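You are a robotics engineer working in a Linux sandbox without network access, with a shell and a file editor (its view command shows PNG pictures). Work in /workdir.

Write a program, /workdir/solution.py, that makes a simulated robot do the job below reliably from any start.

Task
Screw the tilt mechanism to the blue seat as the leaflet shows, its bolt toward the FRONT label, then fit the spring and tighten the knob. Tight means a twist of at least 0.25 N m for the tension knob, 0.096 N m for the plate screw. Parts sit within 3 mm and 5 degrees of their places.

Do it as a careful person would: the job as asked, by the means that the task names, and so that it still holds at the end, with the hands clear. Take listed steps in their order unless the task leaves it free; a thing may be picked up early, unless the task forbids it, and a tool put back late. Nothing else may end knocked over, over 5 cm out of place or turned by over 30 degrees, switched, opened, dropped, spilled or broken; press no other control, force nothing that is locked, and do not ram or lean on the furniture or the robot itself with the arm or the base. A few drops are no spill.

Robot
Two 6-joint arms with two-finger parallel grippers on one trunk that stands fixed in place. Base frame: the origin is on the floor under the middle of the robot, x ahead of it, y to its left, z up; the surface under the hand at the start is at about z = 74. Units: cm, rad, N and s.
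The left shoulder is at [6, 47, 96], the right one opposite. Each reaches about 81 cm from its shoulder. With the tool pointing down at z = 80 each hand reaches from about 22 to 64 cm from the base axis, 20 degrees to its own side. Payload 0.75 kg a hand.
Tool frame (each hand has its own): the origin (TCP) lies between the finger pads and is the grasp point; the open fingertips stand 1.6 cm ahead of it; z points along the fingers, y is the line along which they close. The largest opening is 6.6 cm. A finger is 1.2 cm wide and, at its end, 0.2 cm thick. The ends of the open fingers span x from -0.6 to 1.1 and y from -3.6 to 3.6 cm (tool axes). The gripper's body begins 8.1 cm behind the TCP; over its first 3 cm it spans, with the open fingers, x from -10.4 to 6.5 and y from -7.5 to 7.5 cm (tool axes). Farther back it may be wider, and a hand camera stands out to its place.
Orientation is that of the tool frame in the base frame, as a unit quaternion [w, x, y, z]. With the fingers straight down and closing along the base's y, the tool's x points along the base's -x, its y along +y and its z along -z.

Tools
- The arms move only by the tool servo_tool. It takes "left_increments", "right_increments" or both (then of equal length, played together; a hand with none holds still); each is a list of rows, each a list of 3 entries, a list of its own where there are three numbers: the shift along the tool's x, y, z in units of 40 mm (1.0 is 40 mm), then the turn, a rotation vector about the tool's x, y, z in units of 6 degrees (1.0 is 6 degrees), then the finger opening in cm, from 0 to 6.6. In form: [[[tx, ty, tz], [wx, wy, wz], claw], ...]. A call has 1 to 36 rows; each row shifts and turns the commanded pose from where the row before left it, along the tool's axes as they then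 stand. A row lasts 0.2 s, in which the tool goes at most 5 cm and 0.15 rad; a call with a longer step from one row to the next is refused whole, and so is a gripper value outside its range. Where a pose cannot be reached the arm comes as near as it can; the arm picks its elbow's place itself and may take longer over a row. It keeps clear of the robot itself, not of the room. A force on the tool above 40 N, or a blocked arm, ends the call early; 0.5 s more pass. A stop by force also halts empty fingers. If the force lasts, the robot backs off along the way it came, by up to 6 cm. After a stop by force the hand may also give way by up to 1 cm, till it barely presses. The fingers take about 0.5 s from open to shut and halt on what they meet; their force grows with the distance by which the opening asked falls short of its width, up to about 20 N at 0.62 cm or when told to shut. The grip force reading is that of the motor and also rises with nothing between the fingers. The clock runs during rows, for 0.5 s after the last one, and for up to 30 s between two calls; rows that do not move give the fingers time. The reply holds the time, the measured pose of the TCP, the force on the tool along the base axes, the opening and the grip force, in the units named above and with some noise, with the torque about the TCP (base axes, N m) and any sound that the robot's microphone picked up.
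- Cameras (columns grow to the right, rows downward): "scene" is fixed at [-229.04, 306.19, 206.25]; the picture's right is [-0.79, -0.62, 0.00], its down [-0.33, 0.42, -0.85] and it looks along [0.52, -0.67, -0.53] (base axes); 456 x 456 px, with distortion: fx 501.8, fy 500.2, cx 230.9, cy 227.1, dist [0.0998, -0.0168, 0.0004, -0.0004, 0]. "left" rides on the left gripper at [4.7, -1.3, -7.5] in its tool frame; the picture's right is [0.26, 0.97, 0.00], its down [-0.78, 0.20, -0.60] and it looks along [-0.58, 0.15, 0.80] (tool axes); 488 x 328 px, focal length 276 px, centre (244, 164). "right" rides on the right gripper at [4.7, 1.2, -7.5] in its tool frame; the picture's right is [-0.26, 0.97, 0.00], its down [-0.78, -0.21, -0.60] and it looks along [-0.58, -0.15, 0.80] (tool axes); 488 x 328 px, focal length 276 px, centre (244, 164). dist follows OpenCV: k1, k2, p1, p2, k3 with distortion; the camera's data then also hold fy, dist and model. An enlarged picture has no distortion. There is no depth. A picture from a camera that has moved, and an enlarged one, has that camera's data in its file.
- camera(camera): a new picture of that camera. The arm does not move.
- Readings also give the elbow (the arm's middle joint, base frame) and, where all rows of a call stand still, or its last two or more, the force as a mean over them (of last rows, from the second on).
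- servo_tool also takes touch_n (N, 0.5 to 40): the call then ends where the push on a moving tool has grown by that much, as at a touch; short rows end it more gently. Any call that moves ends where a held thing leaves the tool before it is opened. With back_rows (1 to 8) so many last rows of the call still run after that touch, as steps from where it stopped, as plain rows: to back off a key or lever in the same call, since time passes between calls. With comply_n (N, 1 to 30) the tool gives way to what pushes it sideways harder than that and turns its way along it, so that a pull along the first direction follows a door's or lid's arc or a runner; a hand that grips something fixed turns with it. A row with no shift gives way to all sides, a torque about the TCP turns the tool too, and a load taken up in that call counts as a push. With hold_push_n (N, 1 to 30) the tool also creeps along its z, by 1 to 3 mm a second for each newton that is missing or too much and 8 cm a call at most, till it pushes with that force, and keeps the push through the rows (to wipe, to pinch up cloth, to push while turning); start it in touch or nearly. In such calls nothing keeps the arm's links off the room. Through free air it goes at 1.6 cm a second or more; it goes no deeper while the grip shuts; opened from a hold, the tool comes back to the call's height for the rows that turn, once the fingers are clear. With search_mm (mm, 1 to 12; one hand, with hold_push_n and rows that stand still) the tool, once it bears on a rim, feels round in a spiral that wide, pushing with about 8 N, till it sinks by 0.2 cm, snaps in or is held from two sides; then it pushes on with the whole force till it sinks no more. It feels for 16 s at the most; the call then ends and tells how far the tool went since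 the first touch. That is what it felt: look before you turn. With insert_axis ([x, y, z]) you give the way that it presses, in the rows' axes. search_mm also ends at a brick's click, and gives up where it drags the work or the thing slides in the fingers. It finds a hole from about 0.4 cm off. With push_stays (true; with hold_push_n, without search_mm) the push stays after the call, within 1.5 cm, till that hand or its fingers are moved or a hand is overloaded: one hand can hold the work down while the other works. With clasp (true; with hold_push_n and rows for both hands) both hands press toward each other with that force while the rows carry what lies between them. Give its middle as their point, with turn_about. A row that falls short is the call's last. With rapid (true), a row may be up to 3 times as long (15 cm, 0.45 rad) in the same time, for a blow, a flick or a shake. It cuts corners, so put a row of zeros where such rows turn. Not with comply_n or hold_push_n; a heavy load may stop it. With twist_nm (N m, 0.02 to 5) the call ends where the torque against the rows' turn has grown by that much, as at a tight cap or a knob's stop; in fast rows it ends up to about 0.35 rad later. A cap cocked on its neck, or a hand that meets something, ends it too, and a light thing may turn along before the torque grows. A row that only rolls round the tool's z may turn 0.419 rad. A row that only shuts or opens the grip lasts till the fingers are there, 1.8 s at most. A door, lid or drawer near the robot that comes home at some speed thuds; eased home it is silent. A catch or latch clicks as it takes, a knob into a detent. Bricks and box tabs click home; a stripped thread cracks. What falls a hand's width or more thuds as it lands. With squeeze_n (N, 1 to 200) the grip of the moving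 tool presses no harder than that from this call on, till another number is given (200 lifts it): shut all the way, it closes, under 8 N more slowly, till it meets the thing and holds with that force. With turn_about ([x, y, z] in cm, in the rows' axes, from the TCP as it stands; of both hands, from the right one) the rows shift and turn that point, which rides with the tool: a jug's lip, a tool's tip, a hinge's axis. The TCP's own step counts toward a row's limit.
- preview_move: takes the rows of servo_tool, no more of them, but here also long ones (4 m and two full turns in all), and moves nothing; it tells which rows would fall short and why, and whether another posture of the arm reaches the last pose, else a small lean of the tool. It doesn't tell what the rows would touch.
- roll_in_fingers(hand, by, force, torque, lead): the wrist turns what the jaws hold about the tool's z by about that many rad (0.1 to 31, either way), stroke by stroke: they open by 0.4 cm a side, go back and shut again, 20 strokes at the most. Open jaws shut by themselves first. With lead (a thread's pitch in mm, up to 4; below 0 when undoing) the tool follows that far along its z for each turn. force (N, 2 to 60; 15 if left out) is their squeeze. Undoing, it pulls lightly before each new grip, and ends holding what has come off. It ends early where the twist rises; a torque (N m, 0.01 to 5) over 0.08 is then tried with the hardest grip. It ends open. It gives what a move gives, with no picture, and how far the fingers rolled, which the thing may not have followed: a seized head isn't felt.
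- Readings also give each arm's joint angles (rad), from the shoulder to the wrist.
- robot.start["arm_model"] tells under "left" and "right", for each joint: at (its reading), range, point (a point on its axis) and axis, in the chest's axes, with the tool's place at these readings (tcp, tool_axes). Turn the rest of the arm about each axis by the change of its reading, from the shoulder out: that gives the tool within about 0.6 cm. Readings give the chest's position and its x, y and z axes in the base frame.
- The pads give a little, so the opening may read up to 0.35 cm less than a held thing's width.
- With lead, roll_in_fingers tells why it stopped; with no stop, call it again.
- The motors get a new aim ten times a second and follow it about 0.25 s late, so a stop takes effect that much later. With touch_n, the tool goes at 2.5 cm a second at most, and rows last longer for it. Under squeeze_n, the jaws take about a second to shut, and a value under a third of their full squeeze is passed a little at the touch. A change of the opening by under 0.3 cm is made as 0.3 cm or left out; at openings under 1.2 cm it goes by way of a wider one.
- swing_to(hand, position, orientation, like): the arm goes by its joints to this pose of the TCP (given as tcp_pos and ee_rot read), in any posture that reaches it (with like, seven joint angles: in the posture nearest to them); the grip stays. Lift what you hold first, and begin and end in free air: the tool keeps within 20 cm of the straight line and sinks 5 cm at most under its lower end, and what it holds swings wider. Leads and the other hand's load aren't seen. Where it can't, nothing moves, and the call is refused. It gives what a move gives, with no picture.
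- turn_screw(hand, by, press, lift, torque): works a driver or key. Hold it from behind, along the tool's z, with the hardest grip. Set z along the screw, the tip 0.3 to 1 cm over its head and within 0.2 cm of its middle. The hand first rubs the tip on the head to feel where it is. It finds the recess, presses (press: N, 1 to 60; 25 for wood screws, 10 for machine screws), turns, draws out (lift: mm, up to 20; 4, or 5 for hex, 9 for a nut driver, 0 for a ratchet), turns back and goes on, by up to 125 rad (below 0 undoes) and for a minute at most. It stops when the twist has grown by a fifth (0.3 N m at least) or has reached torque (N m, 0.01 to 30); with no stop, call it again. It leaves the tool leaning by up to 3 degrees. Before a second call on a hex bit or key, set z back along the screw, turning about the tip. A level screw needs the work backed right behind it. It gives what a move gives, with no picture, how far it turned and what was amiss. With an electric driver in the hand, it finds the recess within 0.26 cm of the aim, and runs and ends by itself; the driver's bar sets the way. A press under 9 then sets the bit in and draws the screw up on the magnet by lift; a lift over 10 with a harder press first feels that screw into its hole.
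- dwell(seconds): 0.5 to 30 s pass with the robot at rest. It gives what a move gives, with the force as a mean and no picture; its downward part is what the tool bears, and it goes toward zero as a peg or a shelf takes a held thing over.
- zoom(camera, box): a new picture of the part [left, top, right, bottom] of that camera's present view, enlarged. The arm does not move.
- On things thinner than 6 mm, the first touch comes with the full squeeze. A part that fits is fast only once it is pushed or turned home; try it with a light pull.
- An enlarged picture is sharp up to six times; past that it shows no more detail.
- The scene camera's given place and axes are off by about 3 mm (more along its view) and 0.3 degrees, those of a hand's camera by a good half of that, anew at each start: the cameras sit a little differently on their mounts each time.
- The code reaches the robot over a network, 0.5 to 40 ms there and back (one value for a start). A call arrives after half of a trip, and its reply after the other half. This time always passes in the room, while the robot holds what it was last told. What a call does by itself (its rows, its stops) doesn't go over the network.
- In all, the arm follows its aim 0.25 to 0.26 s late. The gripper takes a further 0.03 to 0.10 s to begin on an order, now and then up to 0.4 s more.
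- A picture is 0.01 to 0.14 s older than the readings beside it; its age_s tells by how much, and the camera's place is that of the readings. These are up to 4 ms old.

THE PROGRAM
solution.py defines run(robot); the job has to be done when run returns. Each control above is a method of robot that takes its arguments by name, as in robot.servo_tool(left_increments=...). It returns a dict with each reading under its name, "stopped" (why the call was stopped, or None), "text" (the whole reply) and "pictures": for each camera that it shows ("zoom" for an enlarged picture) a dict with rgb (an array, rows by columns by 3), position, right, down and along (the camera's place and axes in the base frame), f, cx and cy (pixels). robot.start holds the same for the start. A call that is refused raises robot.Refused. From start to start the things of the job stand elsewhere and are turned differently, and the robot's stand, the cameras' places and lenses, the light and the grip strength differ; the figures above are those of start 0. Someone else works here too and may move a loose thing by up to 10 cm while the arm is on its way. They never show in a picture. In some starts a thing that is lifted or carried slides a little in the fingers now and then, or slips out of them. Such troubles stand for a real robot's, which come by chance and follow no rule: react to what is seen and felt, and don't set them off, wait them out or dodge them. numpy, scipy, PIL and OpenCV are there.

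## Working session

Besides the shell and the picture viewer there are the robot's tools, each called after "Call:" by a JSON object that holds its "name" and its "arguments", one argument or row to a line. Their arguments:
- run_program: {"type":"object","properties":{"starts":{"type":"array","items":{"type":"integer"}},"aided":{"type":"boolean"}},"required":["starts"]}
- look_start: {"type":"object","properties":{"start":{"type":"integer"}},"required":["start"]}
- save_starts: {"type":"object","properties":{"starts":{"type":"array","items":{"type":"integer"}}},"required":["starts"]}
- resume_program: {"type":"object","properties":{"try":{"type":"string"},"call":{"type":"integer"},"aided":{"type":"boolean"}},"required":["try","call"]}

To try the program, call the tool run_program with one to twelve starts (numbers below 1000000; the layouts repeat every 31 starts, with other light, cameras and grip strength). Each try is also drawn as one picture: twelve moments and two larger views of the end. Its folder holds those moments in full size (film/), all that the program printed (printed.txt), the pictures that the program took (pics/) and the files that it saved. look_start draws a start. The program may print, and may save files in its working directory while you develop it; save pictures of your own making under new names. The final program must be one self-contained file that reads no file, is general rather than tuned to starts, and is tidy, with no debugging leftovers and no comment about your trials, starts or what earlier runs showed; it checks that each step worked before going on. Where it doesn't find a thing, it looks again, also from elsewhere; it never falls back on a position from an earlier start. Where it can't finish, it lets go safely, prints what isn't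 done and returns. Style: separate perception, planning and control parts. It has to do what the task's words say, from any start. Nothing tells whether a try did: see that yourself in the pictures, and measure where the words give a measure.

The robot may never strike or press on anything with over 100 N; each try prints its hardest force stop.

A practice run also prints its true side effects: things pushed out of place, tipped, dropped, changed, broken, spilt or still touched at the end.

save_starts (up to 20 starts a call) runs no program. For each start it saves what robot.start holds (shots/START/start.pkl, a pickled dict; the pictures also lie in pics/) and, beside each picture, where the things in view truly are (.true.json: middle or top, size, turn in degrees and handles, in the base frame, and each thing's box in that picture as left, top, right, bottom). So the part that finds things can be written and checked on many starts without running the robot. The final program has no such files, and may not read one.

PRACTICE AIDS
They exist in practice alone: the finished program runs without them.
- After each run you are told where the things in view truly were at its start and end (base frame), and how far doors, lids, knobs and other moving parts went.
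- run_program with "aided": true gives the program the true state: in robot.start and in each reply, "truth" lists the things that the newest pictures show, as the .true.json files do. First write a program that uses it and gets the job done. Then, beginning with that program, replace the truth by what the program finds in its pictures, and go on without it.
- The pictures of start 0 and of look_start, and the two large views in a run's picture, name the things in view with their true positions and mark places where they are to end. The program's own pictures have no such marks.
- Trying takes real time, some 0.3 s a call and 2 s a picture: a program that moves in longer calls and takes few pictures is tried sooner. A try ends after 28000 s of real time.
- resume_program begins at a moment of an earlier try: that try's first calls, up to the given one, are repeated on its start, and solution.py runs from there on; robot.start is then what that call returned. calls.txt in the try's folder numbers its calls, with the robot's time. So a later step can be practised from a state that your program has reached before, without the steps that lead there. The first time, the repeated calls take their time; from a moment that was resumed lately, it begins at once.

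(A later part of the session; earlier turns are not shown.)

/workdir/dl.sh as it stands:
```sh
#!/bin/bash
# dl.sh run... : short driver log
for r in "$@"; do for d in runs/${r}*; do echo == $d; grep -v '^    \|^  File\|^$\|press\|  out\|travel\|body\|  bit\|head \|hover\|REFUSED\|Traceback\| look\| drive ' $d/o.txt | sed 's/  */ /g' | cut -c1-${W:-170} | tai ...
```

```bash
cd /workdir; ./dl.sh 096 097
```

```text
== runs/096_start103
#597 gap 4.18 [0.883 0.15 1.937 2.106 0.492 0.886] [ 0.004 -0.177 -0. ]
#640 SLIPPED at [ 53.7 9.6 103.9] 0.0 [('plate screw', [45.3, 10.5, 79.5], 0)]
#643 TROUBLE [ 53.749 9.59 103.852]
#678 likely 0.3 [52.269 27.91 74. ]
#694 fallen ['90/74.0:0.81']
#694 examine electric screwdriver [52.269 27.91 74. ] 0.83 (array([54.08 , 17.329, 76.2 ]), array([-0.156, 0.988, 0. ]))
#694 orient [ 0. -0.021 -0. 0.021 0.919 0.117 -0.919 -0.117]
#694 retrieve left [51.483 33.725 76.2 ] [ 0.156 -0.988 -0. ] [0.988 0.156 0. ] [-0.038 0.239 -0.97 ] [ 0. 0. 14.3]
#703 gap 4.21 [ 0.32 0.75 1.485 -0.243 1.07 2.2 ] [-0.046 0.073 -0.172]
#1090 held out [34.032 -0.142 87.461] [-0.02 0.008 1. ] [0.698 0.46 1.716 1.708 1.143 0.982] [ 0.79 -0.04 2.149 2.043 0.572 0.96 ] [ 0. 0. 17.499]
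#1101 gap 0.0 [0.874 0.148 1.952 2.18 0.459 0.836] [ 1.346 -0.815 -0.396]
#1112 held out [34.125 -0.276 87.454] [-0.001 0.014 1. ] [0.698 0.46 1.716 1.708 1.143 0.982] [ 0.79 -0.04 2.149 -1.099 -0.548 -2.181] [ 0. 0. 17.499]
#1123 gap 0.0 [ 0.852 0.155 1.933 -1.054 -0.454 -2.227] [ 1.4 -0.94 -0.298]
#1134 held out [34.14 -0.036 87.079] [0.003 0.005 1. ] [0.769 0.352 1.902 2.004 0.907 0.808] [0.633 0.095 1.979 1.686 0.914 1.152] [ 0. 0. 17.499]
#1145 gap 0.0 [0.727 0.25 1.812 1.735 0.785 1.143] [ 2.095 -1.323 -0.254]
#1156 held out [34.108 -0.052 86.963] [-0. 0.001 1. ] [0.769 0.352 1.902 2.004 0.907 0.808] [ 0.633 0.095 1.979 -1.455 -0.89 -1.99 ] [ 0. 0. 17.499]
<run_path>.Failure: the driver could not be handed over
During handling of the above exception, another exception occurred:
<run_path>.Bumped: right hand: stopped (right hand): the arm was blocked; the commanded pose is now the measured one
#1177 likely 0.7 [38.628 4.538 79.8 ]
#1188 fallen ['90/79.8:0.81']
#1188 examine electric screwdriver [38.628 4.538 79.8 ] 0.82 (array([ 38.942, -11.905, 82. ]), array([0., 1., 0.]))
#1188 orient [-1.721 0.444 1.721 -0.444 0. 0. 0. 0. ]
#1188 retrieve left [38.942 4.695 82. ] [0. 1. 0.] [ 1. -0. 0.] [ 0. -0.242 -0.97 ] [ 0. 0. 14.3]
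#1201 gap 4.18 [ 0.869 0.738 1.273 0.206 0.981 -0.795] [ 0.036 -0.227 0.145]
#1427 held out [33.91 -0.544 86.805] [ 0.006 -0.062 0.998] [ 0.762 0.296 1.882 -1.263 -0.794 -2.202] [ 0.633 0.07 1.951 -1.497 -0.886 -1.923] [ 0. 0. 19.095]
#1435 gap 4.18 [ 0.74 0.204 1.877 -1.309 -0.827 -2.072] [-0.011 0.139 0.076]
<run_path>.Failure: the driver's hole is out of reach
During handling of the above exception, another exception occurred:
<run_path>.Failure: the driver's hole is out of reach
#1450 likely 0.6 [42.14 -7.581 79.8 ]
#1462 fallen ['90/79.8:0.81']
#1462 examine electric screwdriver [42.14 -7.581 79.8 ] 0.84 (array([25.109, -6.738, 82. ]), array([ 0.998, -0.07 , 0. ]))
#1462 orient [-1.277 -0.011 1.277 0.011 -0.001 -0.004 0.001 0.004]
#1462 retrieve right [41.669 -7.896 82. ] [ 0.998 -0.07 0. ] [-0.07 -0.998 0. ] [-0.241 0.017 -0.97 ] [ 0. 0. 14.3]
#1472 gap 4.18 [ 0.791 0.841 1.079 0.218 1.392 -2.292] [-0.031 0.019 -0.027]
#1486 held out [34.23 0.051 86.694] [ 0.006 -0.005 1. ] [0.706 0.42 1.663 1.561 1.064 1.16 ] [ 0.785 -0.056 2.142 1.981 0.572 0.978] [ 0. 0. 18.208]
#1495 gap 4.18 [0.874 0.16 1.928 2.073 0.499 0.922] [ 0.001 -0.086 -0.02 ]
#1706 held out [34.182 0.083 86.965] [-0.004 -0.014 1. ] [0.779 0.235 1.796 1.643 0.77 1.197] [ 0.633 0.162 2.033 -1.362 -0.906 -2.141] [ 0. 0. 13.806]
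#1713 gap 4.28 [ 0.775 0.311 1.876 -1.239 -0.794 -2.189] [-0.037 0.133 0.087]
#1724 mouth 0.81 [ 0.15 -0.15 0. ]
#1738 back [ 0.131 -0.126 0.069] -0.2509665222157387
#1749 driver (array([-0.082, -0.317, -0. ]), -0.28311634038461175)
<run_path>.Failure: the left hand cannot reach [60.5 9.7 98.5] from where it is
#1752 real 1212 s, 1274 calls
== runs/097_start105
#503 driver None
#503 driver (array([-0.168, -0.086, -0. ]), 2.3096739821149015e-05)
#512 gap 4.26 [0.125 0.463 2.187 2.738 0.875 0.166] [ 0.04 -0.085 -0.007]
#520 lifted [ 0.213 -0.034 9.176] [-0.003 0.001 1. ] [0.126 0.204 2.157 2.604 0.618 0.351] [False]
#601 held out [31.203 -0.078 86.647] [-0. 0.005 1. ] [0.748 0.346 1.769 1.565 1.02 1.072] [ 0.863 -0.131 2.208 2.07 0.44 1.009] [ 0. 0. 18.653]
#608 gap 4.16 [0.953 0.091 2.016 2.267 0.391 0.852] [-0.072 -0.125 -0.023]
#656 SLIPPED at [ 45.2 12.4 103.7] 0.0 [('plate screw', [39.4, 13.1, 79.5], 0), ('way bar (gre', [50.1, 13.5, 82.3], None), ('electric cro', [53.9, 10.3, 83.6], 76), ('el
#659 TROUBLE [ 45.181 12.366 103.712]
#673 likely 0.38 [55.301 10.166 79.8 ]
#683 fallen ['90/79.8:0.67', '90/80.1:0.69']
#683 examine electric screwdriver [55.301 10.166 79.8 ] 0.69 (array([67.888, 0.19 , 82.28 ]), array([-0.777, 0.629, 0. ]))
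#683 orient [-0. 0. 0. -0. 1.589 0.656 -1.589 -0.656]
#683 lay out left [42. 34.672 74. ] 180 2.2251544592966925 [ 0.137 -0.022 -0.99 ] [-0.114 0.039 -0.993]
#693 gap 4.86 [-0.116 -0.045 -0.234] None [ 0.137 -0.022 -0.99 ]
#701 TROUBLE [54.201 10.546 87.077]
#708 likely 0.85 [54.641 11.426 79.8 ]
#717 fallen ['90/79.8:0.61', '90/80.1:0.63']
#717 examine electric screwdriver [54.641 11.426 79.8 ] 0.63 (array([70.815, 6.906, 82.28 ]), array([-0.974, 0.225, 0. ]))
#717 orient [-0. 0. 0. -0. 1.506 0.467 -1.506 -0.467]
#717 lay out left [42. 34.672 74. ] 180 1.9285146672457212 [ 0.102 -0.095 -0.99 ] [-0.114 0.039 -0.993]
#731 gap 5.38 [-0.303 -0.936 0.5 ] None [ 0.102 -0.095 -0.99 ]
#749 likely 0.79 [41.12 35.552 74. ]
#759 fallen ['90/74.0:0.83']
#759 examine electric screwdriver [41.12 35.552 74. ] 0.84 (array([52.011, 22.552, 76.2 ]), array([-0.656, 0.755, 0. ]))
#759 orient [ 1.218 -0.267 -1.218 0.267 -0. -0. 0. 0. ]
#759 retrieve left [41.12 35.081 76.2 ] [-0.656 0.755 0. ] [-0.755 -0.656 0. ] [ 0.159 -0.183 -0.97 ] [ 0. 0. 14.3]
#768 gap 4.16 [ 0.286 0.436 2.121 0.38 0.353 -0.808] [ 0.094 0.009 -0.011]
#816 held out [31.314 0.32 86.754] [-0.006 -0.009 1. ] [0.754 0.342 1.779 1.613 0.966 1.154] [ 0.859 -0.119 2.204 2.048 0.497 0.894] [ 0. 0. 18.484]
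#823 gap 4.16 [0.951 0.106 2.007 2.262 0.45 0.712] [-0.015 0.108 -0.005]
#835 mouth 0.68 [0.21 0.06 0. ]
#855 mouth 0.79 [0.21 0.06 0. ]
#867 back [0.256 0.107 0.055] -0.2458172385555979
#875 driver (array([ 0.159, 0.054, -0. ]), -0.24317940571882968)
#876 checkpoint driver call 876 t 973.9 cpu 20
#878 real 371 s, 382 calls
```

```bash
cd /workdir && wc -l src/*.py && cat final.sh mk.sh && cat dev/e44.py && cat src/70_main.py
```

```text
   249 src/10_geometry.py
   391 src/20_vision.py
   174 src/25_parts.py
   268 src/30_perception.py
   325 src/40_planning.py
   325 src/50_control.py
   221 src/60_task.py
   135 src/61_salvage.py
   209 src/62_mechanism.py
   158 src/63_screws.py
   335 src/64_driver.py
   161 src/65_bolt.py
    32 src/70_main.py
  2983 total
#!/bin/bash
cd /workdir; cat src/[1-7]*.py | grep -v '^ *dbg(\|# dbg$' > solution.py; python -m pyflakes solution.py 2>/dev/null; python -c "import ast;ast.parse(open('solution.py').read())"; wc -l solution.py
#!/bin/bash
cd /workdir; cat src/[1-6]*.py dev/rec2.py "$@" > solution.py
def stages(rb,J):
    B=J.__dict__.setdefault('B',BoltStep(J)); S=J.__dict__.setdefault('S',ScrewStep(J)); D=J.__dict__.setdefault('D',DriverStep(J))
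    return (('cal',lambda:print(J.calibrate().round(2),J.seat.p)),('mech',MechanismStep(J).run),('right',J.survey_tools),('screws',S.run),('driver',S.run,D.run),('spring',lambda:B.fit(Spring)),('knob',lambda:B.fit(Knob)),('tight',B.tighten))
def upto(rb,J,last=None):
    import builtins
    done=J.__dict__.setdefault('done',[])
    for name,*fs in stages(rb,J):
        if name not in done:
            for k in range(3):
                try:
                    for f in fs: f()
                    break
                except Exception as e:
                    print('STEPFAIL',traceback.format_exc()); builtins.print(name,repr(e)[:200]); J.stand_down()
            else: return
            done.append(name); ckpt(rb,J,name)
        if name==last: return
def body(rb,J):
    upto(rb,J); J.stand_down()
def run(robot): guarded(robot,body)
# emulated slips: SLIP(hand) tells whether this carry is to be dropped
SLIP=lambda hand: False
RNG=np.random.default_rng(1)
_travel,_play=Hand.travel,Hand.play
def travel(s,goal,ignore=()):
    s.slip_at=None
    if len(s.body.load) and SLIP(s): s.slip_at=RNG.uniform(0.05,0.95)*norm(s.arm.tool(goal).p-s.pose.p); s.slip_from=s.pose.p
    _travel(s,goal,ignore)
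    if s.slip_at is not None: s.slip_at=0; s.play([[[0,0,0],[0,0,0],0.0]])
def play(s,rows,**o):
    if getattr(s,'slip_at',None) is None: return _play(s,rows,**o)
    P=s.pose
    for n,r in enumerate(rows):
        P=P@Pose(np.array(r[0])*4,exp_rot(np.array(r[1])*deg(6)))
        if norm(P.p-s.slip_from)>=s.slip_at:
            s.slip_at=None; g=max(s.gap+0.35,1.25); z=[[0,0,0],[0,0,0],g]
            _play(s,rows[:n]+[[r[0],r[1],g] for r in (rows[n:]+[z]*3)[:3]]+[z]*2); s.command=s.q; s.grip(0.0); s.rest(1.0)
            print('SLIPPED at',s.pose.p.round(1),s.gap,[(t['name'][:12],t['centre'],t.get('tilt')) for t in truth(s.link.reading,'') if norm((t['centre']-s.pose.p)[:2])<12 and 'seat' not in t['name'] and 'mech' not in t['name']])
            raise Dropped('emulated')
    return _play(s,rows,**o)
Hand.travel,Hand.play=travel,play


def attempt(bench, name, *actions):
    """Does a step's actions; after trouble it lets go and begins them anew, twice at the most. Tells if they got done."""
    for _ in range(3):
        try:
            for action in actions:
                action()
            print("Done:", name)
            return True
        except Exception as trouble:   # whatever it is, the hands must end empty and clear
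            print(f"Trouble ({name}): {trouble}")
            dbg(traceback.format_exc())
            bench.stand_down()
    return False


def run(robot):
    bench = Bench(robot)
    bolt = BoltStep(bench)
    steps = [("find the seat", bench.calibrate),
             ("put the mechanism on the seat", MechanismStep(bench).run),
             ("find the small parts and the tools", bench.survey_tools),
             ("screw the mechanism down", ScrewStep(bench).run, DriverStep(bench).run),
             ("fit the spring", lambda: bolt.fit(Spring)),
             ("put the knob on", lambda: bolt.fit(Knob)),
             ("tighten the knob", bolt.tighten)]
    while steps and attempt(bench, *steps[0]):
        steps.pop(0)
    bench.stand_down()
    if steps:
        print("Not done:", "; ".join(name for name, *_ in steps))
```

```bash
cd /workdir && cp -r src src_bak_0030 && ./mk.sh dev/e44.py && python -c "import ast;ast.parse(open('solution.py').read())" && cat dev/rec2.py | head -80
```

```text
import pickle,time
np.set_printoptions(precision=3, suppress=True, linewidth=170)
class Rec:
    def __init__(s, robot):
        s.base = 0; s._r = robot; s.start = robot.start; s.Refused = robot.Refused; s.log = [('start', {}, robot.start)]; s.t0=time.time()
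    def __getattr__(s, name):
        def f(**kw):
            try: o = getattr(s._r, name)(**kw)
            except s.Refused as e:
                print('REFUSED',name,str(e)[:150]); raise
            s.log.append((name, kw, o)); return o
        return f
    def save(s): pickle.dump(s.log, open('log.pkl', 'wb')); print('real %.0f s, %d calls'%(time.time()-s.t0,len(s.log)))
CAL={4:{'left': [0.01401, -0.00215, -0.00964, -0.04375, -0.00688, -0.02042, -0.00768, -0.11561, -0.05139, 0.00386, 0.00635, 0.0669, 0.04458, 0.06517, -0.00172, 0.00097, 1e-05], 'right': [0.00781, 0.00171, -0.00201, -0.02454, -0.01719, -0.00305, -0.00291, 0.1145, -0.04471, -0.00158, -0.00147, 0.16434, 0.15966, 0.01816, -0.00291, -0.00055, -0.00013]},
8:{'left': [-0.00342, 0.00643, 0.00664, -0.00038, -0.01755, 0.06659, -0.00189, 0.03259, 0.06862, -0.0007, -0.0085, -0.04134, -0.15075, 0.11043, -0.00192, 0.0006, -7e-05], 'right': [-0.00108, 0.00014, 0.00035, 0.01371, -0.02479, 0.0022, -0.00523, -0.03483, -0.03796, 0.00101, -0.00035, 0.22588, 0.05596, -0.46636, 0.00058, 0.00087, 1e-05]}}
def truth(o,name): return [t for t in o.get('truth',[]) if name in t['name']]
def notes(o): return [l[:150] for l in o['text'].split('\n') if not any(l.startswith(k) for k in ('t:','left_','right_','chest','head pan','left joints','right joints','stops so far','stopped in'))]
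def tr(o,*names):
    for t in o.get('truth',[]):
        if any(n in t['name'] for n in names): print('     ',t['name'][:22],t['centre'],'yaw',t.get('yaw'),'tilt',t.get('tilt'),t.get('now',''))
def sayt(rb,H,tip=(0,0,0),tag=''):
    o=H.link.reading; P=H.pose
    print('#%d'%(len(rb.log)-1),'t%.1f'%o['t'],tag,H.name[0],P(tip).round(2),'F',o.get(H.name+'_mean force',o[H.name+'_force']),'T',o[H.name+'_torque'],'gap',H.gap,o['stopped'] or '',notes(o) or '')
import io,base64,zlib
def ckpt(rb,J,name):
    J.link.call('dwell',seconds=0.5)
    class P(pickle.Pickler):
        def persistent_id(s,o):
            if o is rb: return 'robot'
            if o is J.link.reading: return 'reading'
            if isinstance(o,type) and globals().get(o.__name__) is o and o.__module__==Pose.__module__: return o.__name__
            if isinstance(o,View): return 'None'
    for h in (J.left,J.right): h._joints=None,None
    b=io.BytesIO(); P(b).dump(J); n=len(rb.log)-1+rb.base
    pickle.dump((n,b.getvalue()),open(name+'.ck','wb')); print('checkpoint',name,'call',n,'t',J.link.reading['t'],'cpu %.0f'%time.process_time())
def restore(rb,blob=None):
    n,b=pickle.loads(blob or zlib.decompress(base64.b64decode(CKPT if not isinstance(CKPT,dict) else CKPT[min(CKPT,key=lambda t:abs(t-rb.start["t"]))])))
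    class U(pickle.Unpickler):
        def persistent_load(s,k): return rb if k=='robot' else rb.start if k=='reading' else None if k=='None' else globals()[k]
    rb.base=n; J=U(io.BytesIO(b)).load()
    for h in (J.left,J.right): h.body.__dict__.setdefault('weight',0.0)
    J.set_seat(J.seat); J.__dict__.setdefault('heads',[None]*4)
    return J
import traceback
def guarded(robot,body):
    rb=Rec(robot); import builtins; f=open('o.txt','w')
    globals()['print']=lambda *a: builtins.print('#%d'%(len(rb.log)-1+rb.base),*a,file=f,flush=True)
    try: body(rb,restore(rb) if 'CKPT' in globals() else Bench(rb))
    except Exception as e:
        print(traceback.format_exc()); builtins.print(repr(e)[:300])
    finally: rb.save(); f.close()
_restore=restore
def restore(rb,blob=None):
    J=_restore(rb,blob); J.obstacles['wall']=[Box([-50,-300,0],[300,-61,300])]
    for h in (J.left,J.right): h.__dict__.setdefault('lag',np.zeros(6)); h.__dict__.setdefault('origin',h.command); h.__dict__.setdefault('pivot',None); J.link.__dict__.setdefault('clicks',0)
    return J
def dbg(*a): print(*a)
Box.corner=0.0
Planner.shunned=np.zeros((0,6))
Bench.lost=None
```

Call:
{"name": "run_program", "arguments": {
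  "starts": [110,111,113,114,116,117,118,119,120,121,122,123]
}}

```text
start 110: the program ran to its end; ended at 1286 s after 928 calls; force stops 0; side effects: none; picture: runs/098_start110/film.png
truly, at the start (base frame, cm): blue typist seat middle [50.3, 4.7, 76.9], turned -85.0 degrees; tilt mechanism middle [45.1, 42.1, 78.9], turned -95.0 degrees; tension spring middle [46.4, -26.5, 76.0], turned -86.0 degrees; tension knob middle [47.3, -36.1, 76.4], turned -67.0 degrees; electric cross screwdriver middle [58.0, -34.4, 89.9], turned -102.0 degrees; way bar (green end pushed in: it drives in; red: o middle [57.6, -34.3, 84.8], slid to 0.5 (shut -0.5, open 0.5); cross screwdriver middle [59.9, -26.2, 84.1], turned -102.0 degrees; tool block middle [59.0, -30.2, 77.5], turned -102.0 degrees
truly, at the end (base frame, cm): blue typist seat middle [50.2, 4.5, 76.9], turned -85.0 degrees; tilt mechanism middle [55.5, 5.0, 84.7], turned -84.0 degrees; tension knob middle [50.8, -1.0, 87.7], turned 17.0 degrees; plate screw middle [58.7, -5.2, 79.5], turned 29.0 degrees; electric cross screwdriver middle [57.9, -34.2, 89.9], turned -104.0 degrees; way bar (green end pushed in: it drives in; red: o middle [57.5, -34.1, 84.8], slid to 0.5 (shut -0.5, open 0.5); cross screwdriver middle [59.9, -26.2, 84.1], turned -102.0 degrees; electric cross screwdriver shaft middle [58.1, -34.4, 79.5], turned to -9197.1 degrees (shut 0.0, open 360.0)
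truly, parts that move: way bar (green end pushed in: it drives in; red: o slides from -5 (shut) to 5 (open) mm: 5 at the start, 5 to 5 on the way, 5 at the end; electric cross screwdriver shaft turns from 0 (shut) to 360 (open) degrees: 0 at the start, -9197.1 to 0 on the way, -9197.1 at the end

start 111: the program ran to its end; ended at 2056 s after 1693 calls; force stops 0; side effects: none; picture: runs/098_start111/film.png
truly, at the start (base frame, cm): blue typist seat middle [49.4, 6.2, 76.9], turned -92.0 degrees; tilt mechanism middle [48.1, 43.6, 78.9], turned -94.0 degrees; tension spring middle [41.7, -19.0, 76.0], turned -112.0 degrees; tension knob middle [38.3, -33.2, 76.4], turned 80.0 degrees; plate screw middle [30.0, -29.0, 76.2], turned -83.0 degrees; plate screw middle [30.5, -32.5, 76.2], turned -83.0 degrees; electric cross screwdriver middle [53.3, -31.6, 89.9], turned -118.0 degrees; way bar (green end pushed in: it drives in; red: o middle [52.9, -31.3, 84.8], slid to 0.5 (shut -0.5, open 0.5); cross screwdriver middle [57.4, -24.2, 84.1], turned -118.0 degrees; screw block middle [29.8, -27.2, 75.0], turned -83.0 degrees; tool block middle [55.4, -27.9, 77.5], turned -118.0 degrees
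truly, at the end (base frame, cm): blue typist seat middle [49.6, 5.7, 76.9], turned -99.0 degrees; tilt mechanism middle [54.8, 4.9, 84.7], turned -98.0 degrees; tension spring middle [48.8, 0.4, 85.9], turned -37.0 degrees; tension knob middle [48.7, 0.3, 87.7], turned -150.0 degrees; plate screw middle [40.6, -3.6, 79.5], turned -95.0 degrees; electric cross screwdriver middle [53.3, -31.5, 89.9], turned -105.0 degrees; way bar (green end pushed in: it drives in; red: o middle [52.8, -31.4, 84.8], slid to 0.5 (shut -0.5, open 0.5); electric cross screwdriver shaft middle [53.4, -31.5, 79.5], turned to -40854.4 degrees (shut 0.0, open 360.0); screw block middle [29.6, -27.5, 75.0], turned -83.0 degrees; cross screwdriver middle [57.5, -24.0, 84.1], turned -118.0 degrees
truly, parts that move: way bar (green end pushed in: it drives in; red: o slides from -5 (shut) to 5 (open) mm: 5 at the start, 5 to 5 on the way, 5 at the end; electric cross screwdriver shaft turns from 0 (shut) to 360 (open) degrees: 0 at the start, -40854.4 to 0 on the way, -40854.4 at the end
driver Failure('a screw could not be driven home')
tight Dropped('right hand: stopped in row 8 (right hand): the held thing left the tool; the commanded pose is now the measured one')

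start 113: the program ran to its end; ended at 1300 s after 952 calls; force stops 0; side effects: none; picture: runs/098_start113/film.png
truly, at the start (base frame, cm): blue typist seat middle [46.1, -0.4, 76.9], turned -92.0 degrees; tilt mechanism middle [48.2, 37.9, 78.9], turned -73.0 degrees; tension spring middle [41.1, -27.0, 76.0], turned -112.0 degrees; tension knob middle [40.8, -36.1, 76.4], turned -89.0 degrees; plate screw middle [33.8, -34.2, 76.2], turned -72.0 degrees; electric cross screwdriver middle [53.0, -35.6, 89.9], turned -126.0 degrees; way bar (green end pushed in: it drives in; red: o middle [52.6, -35.3, 84.8], slid to 0.5 (shut -0.5, open 0.5); screw block middle [32.1, -29.2, 75.0], turned -72.0 degrees; cross screwdriver middle [58.1, -28.9, 84.1], turned -126.0 degrees; electric cross screwdriver shaft middle [53.1, -35.6, 79.5], turned to 0.0 degrees (shut 0.0, open 360.0); tool block middle [55.6, -32.2, 77.5], turned -126.0 degrees
truly, at the end (base frame, cm): blue typist seat middle [46.1, -0.4, 76.9], turned -92.0 degrees; tilt mechanism middle [51.5, -0.6, 84.7], turned -92.0 degrees; tension knob middle [46.0, -6.0, 87.7], turned -103.0 degrees; electric cross screwdriver middle [53.2, -35.5, 89.9], turned -113.0 degrees; way bar (green end pushed in: it drives in; red: o middle [52.7, -35.4, 84.8], slid to 0.5 (shut -0.5, open 0.5); electric cross screwdriver shaft middle [53.2, -35.6, 79.5], turned to -15500.6 degrees (shut 0.0, open 360.0); cross screwdriver middle [58.1, -28.9, 84.1], turned -126.0 degrees; screw block middle [31.7, -29.4, 75.0], turned -71.0 degrees; tool block middle [55.6, -32.2, 77.5], turned -126.0 degrees
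truly, parts that move: way bar (green end pushed in: it drives in; red: o slides from -5 (shut) to 5 (open) mm: 5 at the start, 5 to 5 on the way, 5 at the end; electric cross screwdriver shaft turns from 0 (shut) to 360 (open) degrees: 0 at the start, -15500.6 to 0 on the way, -15500.6 at the end

start 114: the program ran to its end; ended at 1393 s after 1074 calls; force stops 0; side effects: none; picture: runs/098_start114/film.png
truly, at the start (base frame, cm): blue typist seat middle [47.7, 3.7, 76.9], turned -94.0 degrees; tilt mechanism middle [46.6, 40.4, 78.9], turned -85.0 degrees; tension spring middle [51.2, -21.6, 76.0], turned -99.0 degrees; tension knob middle [42.3, -28.3, 76.4], turned -7.0 degrees; electric cross screwdriver middle [63.5, -31.7, 89.9], turned -110.0 degrees; way bar (green end pushed in: it drives in; red: o middle [63.1, -31.5, 84.8], slid to 0.5 (shut -0.5, open 0.5); cross screwdriver middle [66.4, -23.8, 84.1], turned -110.0 degrees; electric cross screwdriver shaft middle [63.6, -31.7, 79.5], turned to 0.0 degrees (shut 0.0, open 360.0); screw block middle [31.2, -29.2, 75.0], turned -82.0 degrees; tool block middle [65.0, -27.7, 77.5], turned -110.0 degrees
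truly, at the end (base frame, cm): blue typist seat middle [47.6, 3.7, 76.9], turned -94.0 degrees; tilt mechanism middle [52.9, 3.3, 84.7], turned -94.0 degrees; tension knob middle [47.2, -1.9, 87.7], turned -10.0 degrees; plate screw middle [39.4, -6.3, 79.5], turned -158.0 degrees; plate screw middle [55.8, 13.6, 79.5], turned -116.0 degrees; electric cross screwdriver middle [63.8, -31.6, 89.9], turned -96.0 degrees; screw block middle [31.2, -29.3, 75.0], turned -82.0 degrees; way bar (green end pushed in: it drives in; red: o middle [63.2, -31.6, 84.9], slid to 0.5 (shut -0.5, open 0.5)
truly, parts that move: way bar (green end pushed in: it drives in; red: o slides from -5 (shut) to 5 (open) mm: 5 at the start, 5 to 5 on the way, 5 at the end; electric cross screwdriver shaft turns from 0 (shut) to 360 (open) degrees: 0 at the start, -9074.2 to 0.1 on the way, -9074.2 at the end

start 116: the program ran to its end; ended at 1259 s after 878 calls; force stops 0; side effects: none; picture: runs/098_start116/film.png
truly, at the start (base frame, cm): blue typist seat middle [48.7, 3.2, 76.9], turned -90.0 degrees; tilt mechanism middle [54.5, 40.8, 78.9], turned -94.0 degrees; tension spring middle [41.7, -24.6, 76.0], turned -60.0 degrees; tension knob middle [42.3, -36.6, 76.4], turned 123.0 degrees; electric cross screwdriver middle [67.3, -31.3, 89.9], turned -62.0 degrees; cross screwdriver middle [63.4, -23.9, 84.1], turned -62.0 degrees; screw block middle [30.8, -26.0, 75.0], turned -101.0 degrees; way bar (green end pushed in: it drives in; red: o middle [66.9, -31.5, 84.8], slid to 0.5 (shut -0.5, open 0.5); electric cross screwdriver shaft middle [67.3, -31.3, 79.5], turned to 0.0 degrees (shut 0.0, open 360.0); tool block middle [65.3, -27.5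, 77.5], turned -62.0 degrees
truly, at the end (base frame, cm): blue typist seat middle [48.6, 3.2, 76.9], turned -91.0 degrees; tilt mechanism middle [54.0, 3.2, 84.7], turned -90.0 degrees; tension knob middle [48.6, -2.3, 87.7], turned -127.0 degrees; plate screw middle [56.0, -7.4, 79.5], turned 21.0 degrees; screw block middle [30.7, -26.2, 75.0], turned -101.0 degrees; electric cross screwdriver middle [67.2, -31.1, 89.9], turned -62.0 degrees
truly, parts that move: way bar (green end pushed in: it drives in; red: o slides from -5 (shut) to 5 (open) mm: 5 at the start, 5 to 5 on the way, 5 at the end; electric cross screwdriver shaft turns from 0 (shut) to 360 (open) degrees: 0 at the start, -9101.3 to 0.6 on the way, -9101.2 at the end

start 117: the program ran to its end; ended at 1285 s after 930 calls; force stops 0; side effects: none; picture: runs/098_start117/film.png
truly, at the start (base frame, cm): blue typist seat middle [47.9, 5.2, 76.9], turned -86.0 degrees; tilt mechanism middle [51.3, 41.7, 78.9], turned -92.0 degrees; tension knob middle [39.1, -34.5, 76.4], turned 20.0 degrees; electric cross screwdriver middle [51.7, -34.3, 89.9], turned -106.0 degrees; tool block middle [53.0, -30.2, 77.5], turned -106.0 degrees; screw block middle [30.7, -30.4, 75.0], turned -92.0 degrees
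truly, at the end (base frame, cm): blue typist seat middle [48.0, 5.3, 76.9], turned -86.0 degrees; tilt mechanism middle [53.2, 5.5, 84.7], turned -86.0 degrees; tension knob middle [48.3, -0.3, 87.7], turned 133.0 degrees; plate screw middle [54.7, 16.3, 79.5], turned -130.0 degrees; electric cross screwdriver middle [52.0, -34.2, 89.9], turned -105.0 degrees; way bar (green end pushed in: it drives in; red: o middle [51.4, -34.1, 84.9], slid to 0.5 (shut -0.5, open 0.5); cross screwdriver middle [54.1, -26.3, 84.1], turned -106.0 degrees; electric cross screwdriver shaft middle [51.8, -34.3, 79.5], turned to -14488.2 degrees (shut 0.0, open 360.0); screw block middle [30.5, -30.7, 75.0], turned -93.0 degrees; tool block middle [53.0, -30.2, 77.5], turned -106.0 degrees
truly, parts that move: way bar (green end pushed in: it drives in; red: o slides from -5 (shut) to 5 (open) mm: 5 at the start, 5 to 5 on the way, 5 at the end; electric cross screwdriver shaft turns from 0 (shut) to 360 (open) degrees: 0 at the start, -14488.2 to 0 on the way, -14488.2 at the end

start 118: the program ran to its end; ended at 2161 s after 1768 calls; force stops 1, the hardest at 40 N; side effects: none; picture: runs/098_start118/film.png
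truly, at the start (base frame, cm): blue typist seat middle [57.1, 0.2, 76.9], turned -90.0 degrees; tilt mechanism middle [57.8, 36.0, 78.9], turned -85.0 degrees; tension knob middle [48.7, -38.1, 76.4], turned 103.0 degrees; plate screw middle [36.3, -32.9, 76.2], turned -81.0 degrees; electric cross screwdriver middle [60.7, -38.0, 89.9], turned -105.0 degrees; way bar (green end pushed in: it drives in; red: o middle [60.3, -37.9, 84.8], slid to 0.5 (shut -0.5, open 0.5); screw block middle [35.4, -27.7, 75.0], turned -81.0 degrees; cross screwdriver middle [63.1, -30.0, 84.1], turned -105.0 degrees; tool block middle [62.0, -34.0, 77.5], turned -105.0 degrees
truly, at the end (base frame, cm): blue typist seat middle [57.0, 0.2, 76.9], turned -90.0 degrees; tilt mechanism middle [62.4, 0.1, 84.7], turned -90.0 degrees; tension knob middle [57.1, -5.4, 87.7], turned -147.0 degrees; plate screw middle [64.4, -10.3, 79.5], turned 63.0 degrees; electric cross screwdriver middle [60.9, -38.0, 89.9], turned -112.0 degrees; way bar (green end pushed in: it drives in; red: o middle [60.4, -37.8, 84.9], slid to 0.5 (shut -0.5, open 0.5); screw block middle [35.3, -27.8, 75.0], turned -81.0 degrees; cross screwdriver middle [63.1, -30.0, 84.1], turned -106.0 degrees; electric cross screwdriver shaft middle [60.8, -38.0, 79.5], turned to -18001.0 degrees (shut 0.0, open 360.0)
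truly, parts that move: way bar (green end pushed in: it drives in; red: o slides from -5 (shut) to 5 (open) mm: 5 at the start, 5 to 5 on the way, 5 at the end; electric cross screwdriver shaft turns from 0 (shut) to 360 (open) degrees: 0 at the start, -18001.1 to 0 on the way, -18001 at the end
driver Bumped('right hand: stopped (right hand): the arm was blocked; the commanded pose is now the measured one')

start 119: the program ran to its end; ended at 1277 s after 914 calls; force stops 0; side effects: none; picture: runs/098_start119/film.png
truly, at the start (base frame, cm): blue typist seat middle [47.7, 3.4, 76.9], turned -90.0 degrees; tilt mechanism middle [43.6, 42.2, 78.9], turned -75.0 degrees; tension spring middle [31.8, -18.2, 76.0], turned -97.0 degrees; tension knob middle [41.3, -33.3, 76.4], turned -97.0 degrees; electric cross screwdriver middle [60.0, -33.7, 89.9], turned -123.0 degrees; way bar (green end pushed in: it drives in; red: o middle [59.6, -33.4, 84.8], slid to 0.5 (shut -0.5, open 0.5); screw block middle [32.7, -29.3, 75.0], turned -80.0 degrees; cross screwdriver middle [64.6, -26.7, 84.1], turned -123.0 degrees; electric cross screwdriver shaft middle [60.1, -33.7, 79.5], turned to 0.0 degrees (shut 0.0, open 360.0); tool block middle [62.4, -30.2, 77.5], turned -123.0 degrees
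truly, at the end (base frame, cm): blue typist seat middle [47.7, 3.4, 76.9], turned -91.0 degrees; tilt mechanism middle [53.0, 3.2, 84.7], turned -91.0 degrees; tension knob middle [47.6, -2.2, 87.7], turned -64.0 degrees; plate screw middle [55.3, 13.8, 79.5], turned -115.0 degrees; electric cross screwdriver middle [60.4, -33.6, 89.9], turned -108.0 degrees; way bar (green end pushed in: it drives in; red: o middle [59.8, -33.5, 84.9], slid to 0.5 (shut -0.5, open 0.5); screw block middle [32.5, -29.3, 75.0], turned -81.0 degrees
truly, parts that move: way bar (green end pushed in: it drives in; red: o slides from -5 (shut) to 5 (open) mm: 5 at the start, 5 to 5 on the way, 5 at the end; electric cross screwdriver shaft turns from 0 (shut) to 360 (open) degrees: 0 at the start, -9072.8 to 0.2 on the way, -9072.7 at the end

start 120: the program ran to its end; ended at 1379 s after 1007 calls; force stops 0; side effects: none; picture: runs/098_start120/film.png
truly, at the start (base frame, cm): blue typist seat middle [52.5, 4.2, 76.9], turned -89.0 degrees; tilt mechanism middle [51.3, 40.2, 78.9], turned -100.0 degrees; tension spring middle [38.8, -18.0, 76.0], turned -86.0 degrees; tension knob middle [54.0, -20.3, 76.4], turned -99.0 degrees; plate screw middle [35.6, -25.0, 76.2], turned -74.0 degrees; plate screw middle [36.6, -28.3, 76.2], turned -74.0 degrees; plate screw middle [37.5, -31.7, 76.2], turned -74.0 degrees; plate screw middle [38.5, -35.1, 76.2], turned -74.0 degrees; screw block middle [37.1, -30.0, 75.0], turned -74.0 degrees; electric cross screwdriver middle [64.2, -33.7, 89.9], turned -112.0 degrees; way bar (green end pushed in: it drives in; red: o middle [63.8, -33.5, 84.8], slid to 0.5 (shut -0.5, open 0.5); cross screwdriver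 middle [67.4, -26.0, 84.1], turned -112.0 degrees; tool block middle [65.9, -29.8, 77.5], turned -112.0 degrees
truly, at the end (base frame, cm): blue typist seat middle [52.2, 4.0, 76.9], turned -90.0 degrees; tilt mechanism middle [57.4, 3.8, 84.7], turned -90.0 degrees; tension knob middle [52.1, -1.6, 87.7], turned -107.0 degrees; plate screw middle [59.6, -6.6, 79.5], turned 82.0 degrees; electric cross screwdriver middle [64.1, -33.5, 89.9], turned -106.0 degrees; screw block middle [36.9, -30.2, 75.0], turned -75.0 degrees; way bar (green end pushed in: it drives in; red: o middle [63.7, -33.4, 84.8], slid to 0.5 (shut -0.5, open 0.5)
truly, parts that move: way bar (green end pushed in: it drives in; red: o slides from -5 (shut) to 5 (open) mm: 5 at the start, 5 to 5 on the way, 5 at the end; electric cross screwdriver shaft turns from 0 (shut) to 360 (open) degrees: 0 at the start, -9161 to 0 on the way, -9161 at the end

start 121: the program ran to its end; ended at 1267 s after 900 calls; force stops 0; side effects: none; picture: runs/098_start121/film.png
truly, at the start (base frame, cm): blue typist seat middle [41.7, 5.9, 76.9], turned -88.0 degrees; tilt mechanism middle [39.3, 39.1, 78.9], turned -93.0 degrees; tension knob middle [38.9, -27.5, 76.4], turned -76.0 degrees; electric cross screwdriver middle [50.4, -29.6, 89.9], turned -78.0 degrees; tool block middle [49.6, -25.4, 77.5], turned -78.0 degrees; screw block middle [26.0, -28.5, 75.0], turned -90.0 degrees; leaflet middle [75.6, 12.6, 87.3], turned -91.0 degrees
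truly, at the end (base frame, cm): blue typist seat middle [41.7, 5.9, 76.9], turned -89.0 degrees; tilt mechanism middle [47.1, 6.1, 84.7], turned -89.0 degrees; tension knob middle [42.0, 0.4, 87.7], turned -93.0 degrees; plate screw middle [34.5, -4.8, 79.5], turned -169.0 degrees; plate screw middle [49.5, -4.5, 79.5], turned 67.0 degrees; electric cross screwdriver middle [50.7, -29.7, 89.9], turned -94.0 degrees; cross screwdriver middle [48.8, -21.4, 84.1], turned -78.0 degrees; electric cross screwdriver shaft middle [50.5, -29.6, 79.5], turned to -9179.0 degrees (shut 0.0, open 360.0); screw block middle [26.0, -28.7, 75.0], turned -90.0 degrees
truly, parts that move: way bar (green end pushed in: it drives in; red: o slides from -5 (shut) to 5 (open) mm: 5 at the start, 5 to 5 on the way, 5 at the end; electric cross screwdriver shaft turns from 0 (shut) to 360 (open) degrees: 0 at the start, -9179 to 0 on the way, -9179 at the end

start 122: the program ran to its end; ended at 1580 s after 1199 calls; force stops 0; side effects: none; picture: runs/098_start122/film.png
truly, at the start (base frame, cm): blue typist seat middle [57.8, 6.2, 76.9], turned -89.0 degrees; tilt mechanism middle [62.6, 42.6, 78.9], turned -94.0 degrees; tension spring middle [48.7, -24.7, 76.0], turned -83.0 degrees; tension knob middle [55.4, -28.6, 76.4], turned 82.0 degrees; plate screw middle [41.1, -25.5, 76.2], turned -101.0 degrees; plate screw middle [40.5, -29.0, 76.2], turned -101.0 degrees; plate screw middle [39.8, -32.4, 76.2], turned -101.0 degrees; plate screw middle [39.2, -35.8, 76.2], turned -101.0 degrees; screw block middle [40.1, -30.7, 75.0], turned -101.0 degrees; electric cross screwdriver middle [69.8, -29.7, 89.9], turned -112.0 degrees; way bar (green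 end pushed in: it drives in; red: o middle [69.3, -29.5, 84.8], slid to 0.5 (shut -0.5, open 0.5); cross screwdriver middle [73.0, -22.0, 84.1], turned -112.0 degrees; electric cross screwdriver shaft middle [69.8, -29.7, 79.5], turned to 0.0 degrees (shut 0.0, open 360.0)
truly, at the end (base frame, cm): blue typist seat middle [57.6, 5.9, 76.9], turned -90.0 degrees; tilt mechanism middle [62.9, 5.9, 84.7], turned -90.0 degrees; tension knob middle [57.7, 0.4, 87.7], turned 157.0 degrees; screw block middle [39.9, -30.9, 75.0], turned -102.0 degrees
truly, parts that move: way bar (green end pushed in: it drives in; red: o slides from -5 (shut) to 5 (open) mm: 5 at the start, 5 to 5 on the way, 5 at the end; electric cross screwdriver shaft turns from 0 (shut) to 360 (open) degrees: 0 at the start, -9126.8 to 0.3 on the way, -9126.8 at the end

start 123: the program ran to its end; ended at 1295 s after 921 calls; force stops 0; side effects: none; picture: runs/098_start123/film.png
truly, at the start (base frame, cm): blue typist seat middle [48.5, 4.8, 76.9], turned -96.0 degrees; tilt mechanism middle [45.8, 42.6, 78.9], turned -96.0 degrees; tension spring middle [40.2, -22.1, 76.0], turned -112.0 degrees; tension knob middle [45.4, -30.0, 76.4], turned -149.0 degrees; electric cross screwdriver middle [57.8, -36.2, 89.9], turned -82.0 degrees; cross screwdriver middle [56.7, -27.9, 84.1], turned -82.0 degrees; way bar (green end pushed in: it drives in; red: o middle [57.3, -36.3, 84.8], slid to 0.5 (shut -0.5, open 0.5); electric cross screwdriver shaft middle [57.9, -36.2, 79.5], turned to 0.0 degrees (shut 0.0, open 360.0); tool block middle [57.3, -32.0, 77.5], turned -82.0 degrees
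truly, at the end (base frame, cm): blue typist seat middle [48.6, 4.9, 76.9], turned -96.0 degrees; tilt mechanism middle [53.8, 4.3, 84.7], turned -96.0 degrees; tension knob middle [48.0, -0.6, 87.7], turned -46.0 degrees; plate screw middle [40.0, -4.7, 79.5], turned -179.0 degrees; plate screw middle [57.2, 14.5, 79.5], turned -145.0 degrees; electric cross screwdriver middle [58.0, -36.2, 89.9], turned -67.0 degrees; way bar (green end pushed in: it drives in; red: o middle [57.5, -36.4, 84.8], slid to 0.5 (shut -0.5, open 0.5); cross screwdriver middle [56.7, -27.9, 84.1], turned -81.0 degrees; electric cross screwdriver shaft middle [58.0, -36.2, 79.5], turned to -9194.9 degrees (shut 0.0, open 360.0)
truly, parts that move: way bar (green end pushed in: it drives in; red: o slides from -5 (shut) to 5 (open) mm: 5 at the start, 5 to 5 on the way, 5 at the end; electric cross screwdriver shaft turns from 0 (shut) to 360 (open) degrees: 0 at the start, -9195 to 0.4 on the way, -9194.9 at the end
```

```bash
cd /workdir && for r in runs/098_*; do echo "== $r"; grep 'checkpoint\|TROUBLE\|STEPFAIL\|Failure\|Error' $r/o.txt | cut -c1-150 | awk '/checkpoint/{printf "%s:%s ", $3,$5; next}{print "\n  " $0}'; echo; done
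```

```text
== runs/098_start110
cal:109 mech:203 right:230 screws:419 driver:666 spring:728 knob:784 tight:922 
== runs/098_start111
cal:104 mech:227 right:251 screws:557 
  #847 STEPFAIL Traceback (most recent call last):

      raise Failure("a screw could not be driven home")

  <run_path>.Failure: a screw could not be driven home
driver:1317 spring:1381 knob:1436 
  #1621 STEPFAIL Traceback (most recent call last):
tight:1686 
== runs/098_start113
cal:104 mech:250 right:272 screws:453 driver:736 spring:795 knob:852 tight:947 
== runs/098_start114
cal:113 mech:164 right:185 screws:544 driver:814 spring:874 knob:926 tight:1065 
== runs/098_start116
cal:109 mech:198 right:221 screws:395 driver:623 spring:685 knob:737 tight:876 
== runs/098_start117
cal:108 mech:168 right:192 screws:384 driver:669 spring:730 knob:784 tight:925 
== runs/098_start118
cal:100 mech:826 right:848 screws:1090 
  #1259 STEPFAIL Traceback (most recent call last):
driver:1432 spring:1493 knob:1549 tight:1762 
== runs/098_start119
cal:108 mech:191 right:238 screws:420 driver:654 spring:716 knob:769 tight:909 
== runs/098_start120
cal:104 mech:160 right:188 screws:417 driver:666 spring:730 knob:787 tight:998 
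== runs/098_start121
cal:100 mech:200 right:225 screws:406 driver:648 spring:708 knob:761 tight:897 
== runs/098_start122
cal:98 mech:362 right:387 screws:622 driver:870 spring:932 knob:983 tight:1195 
== runs/098_start123
cal:120 mech:176 right:206 screws:415 driver:667 spring:728 knob:779 tight:917 
```

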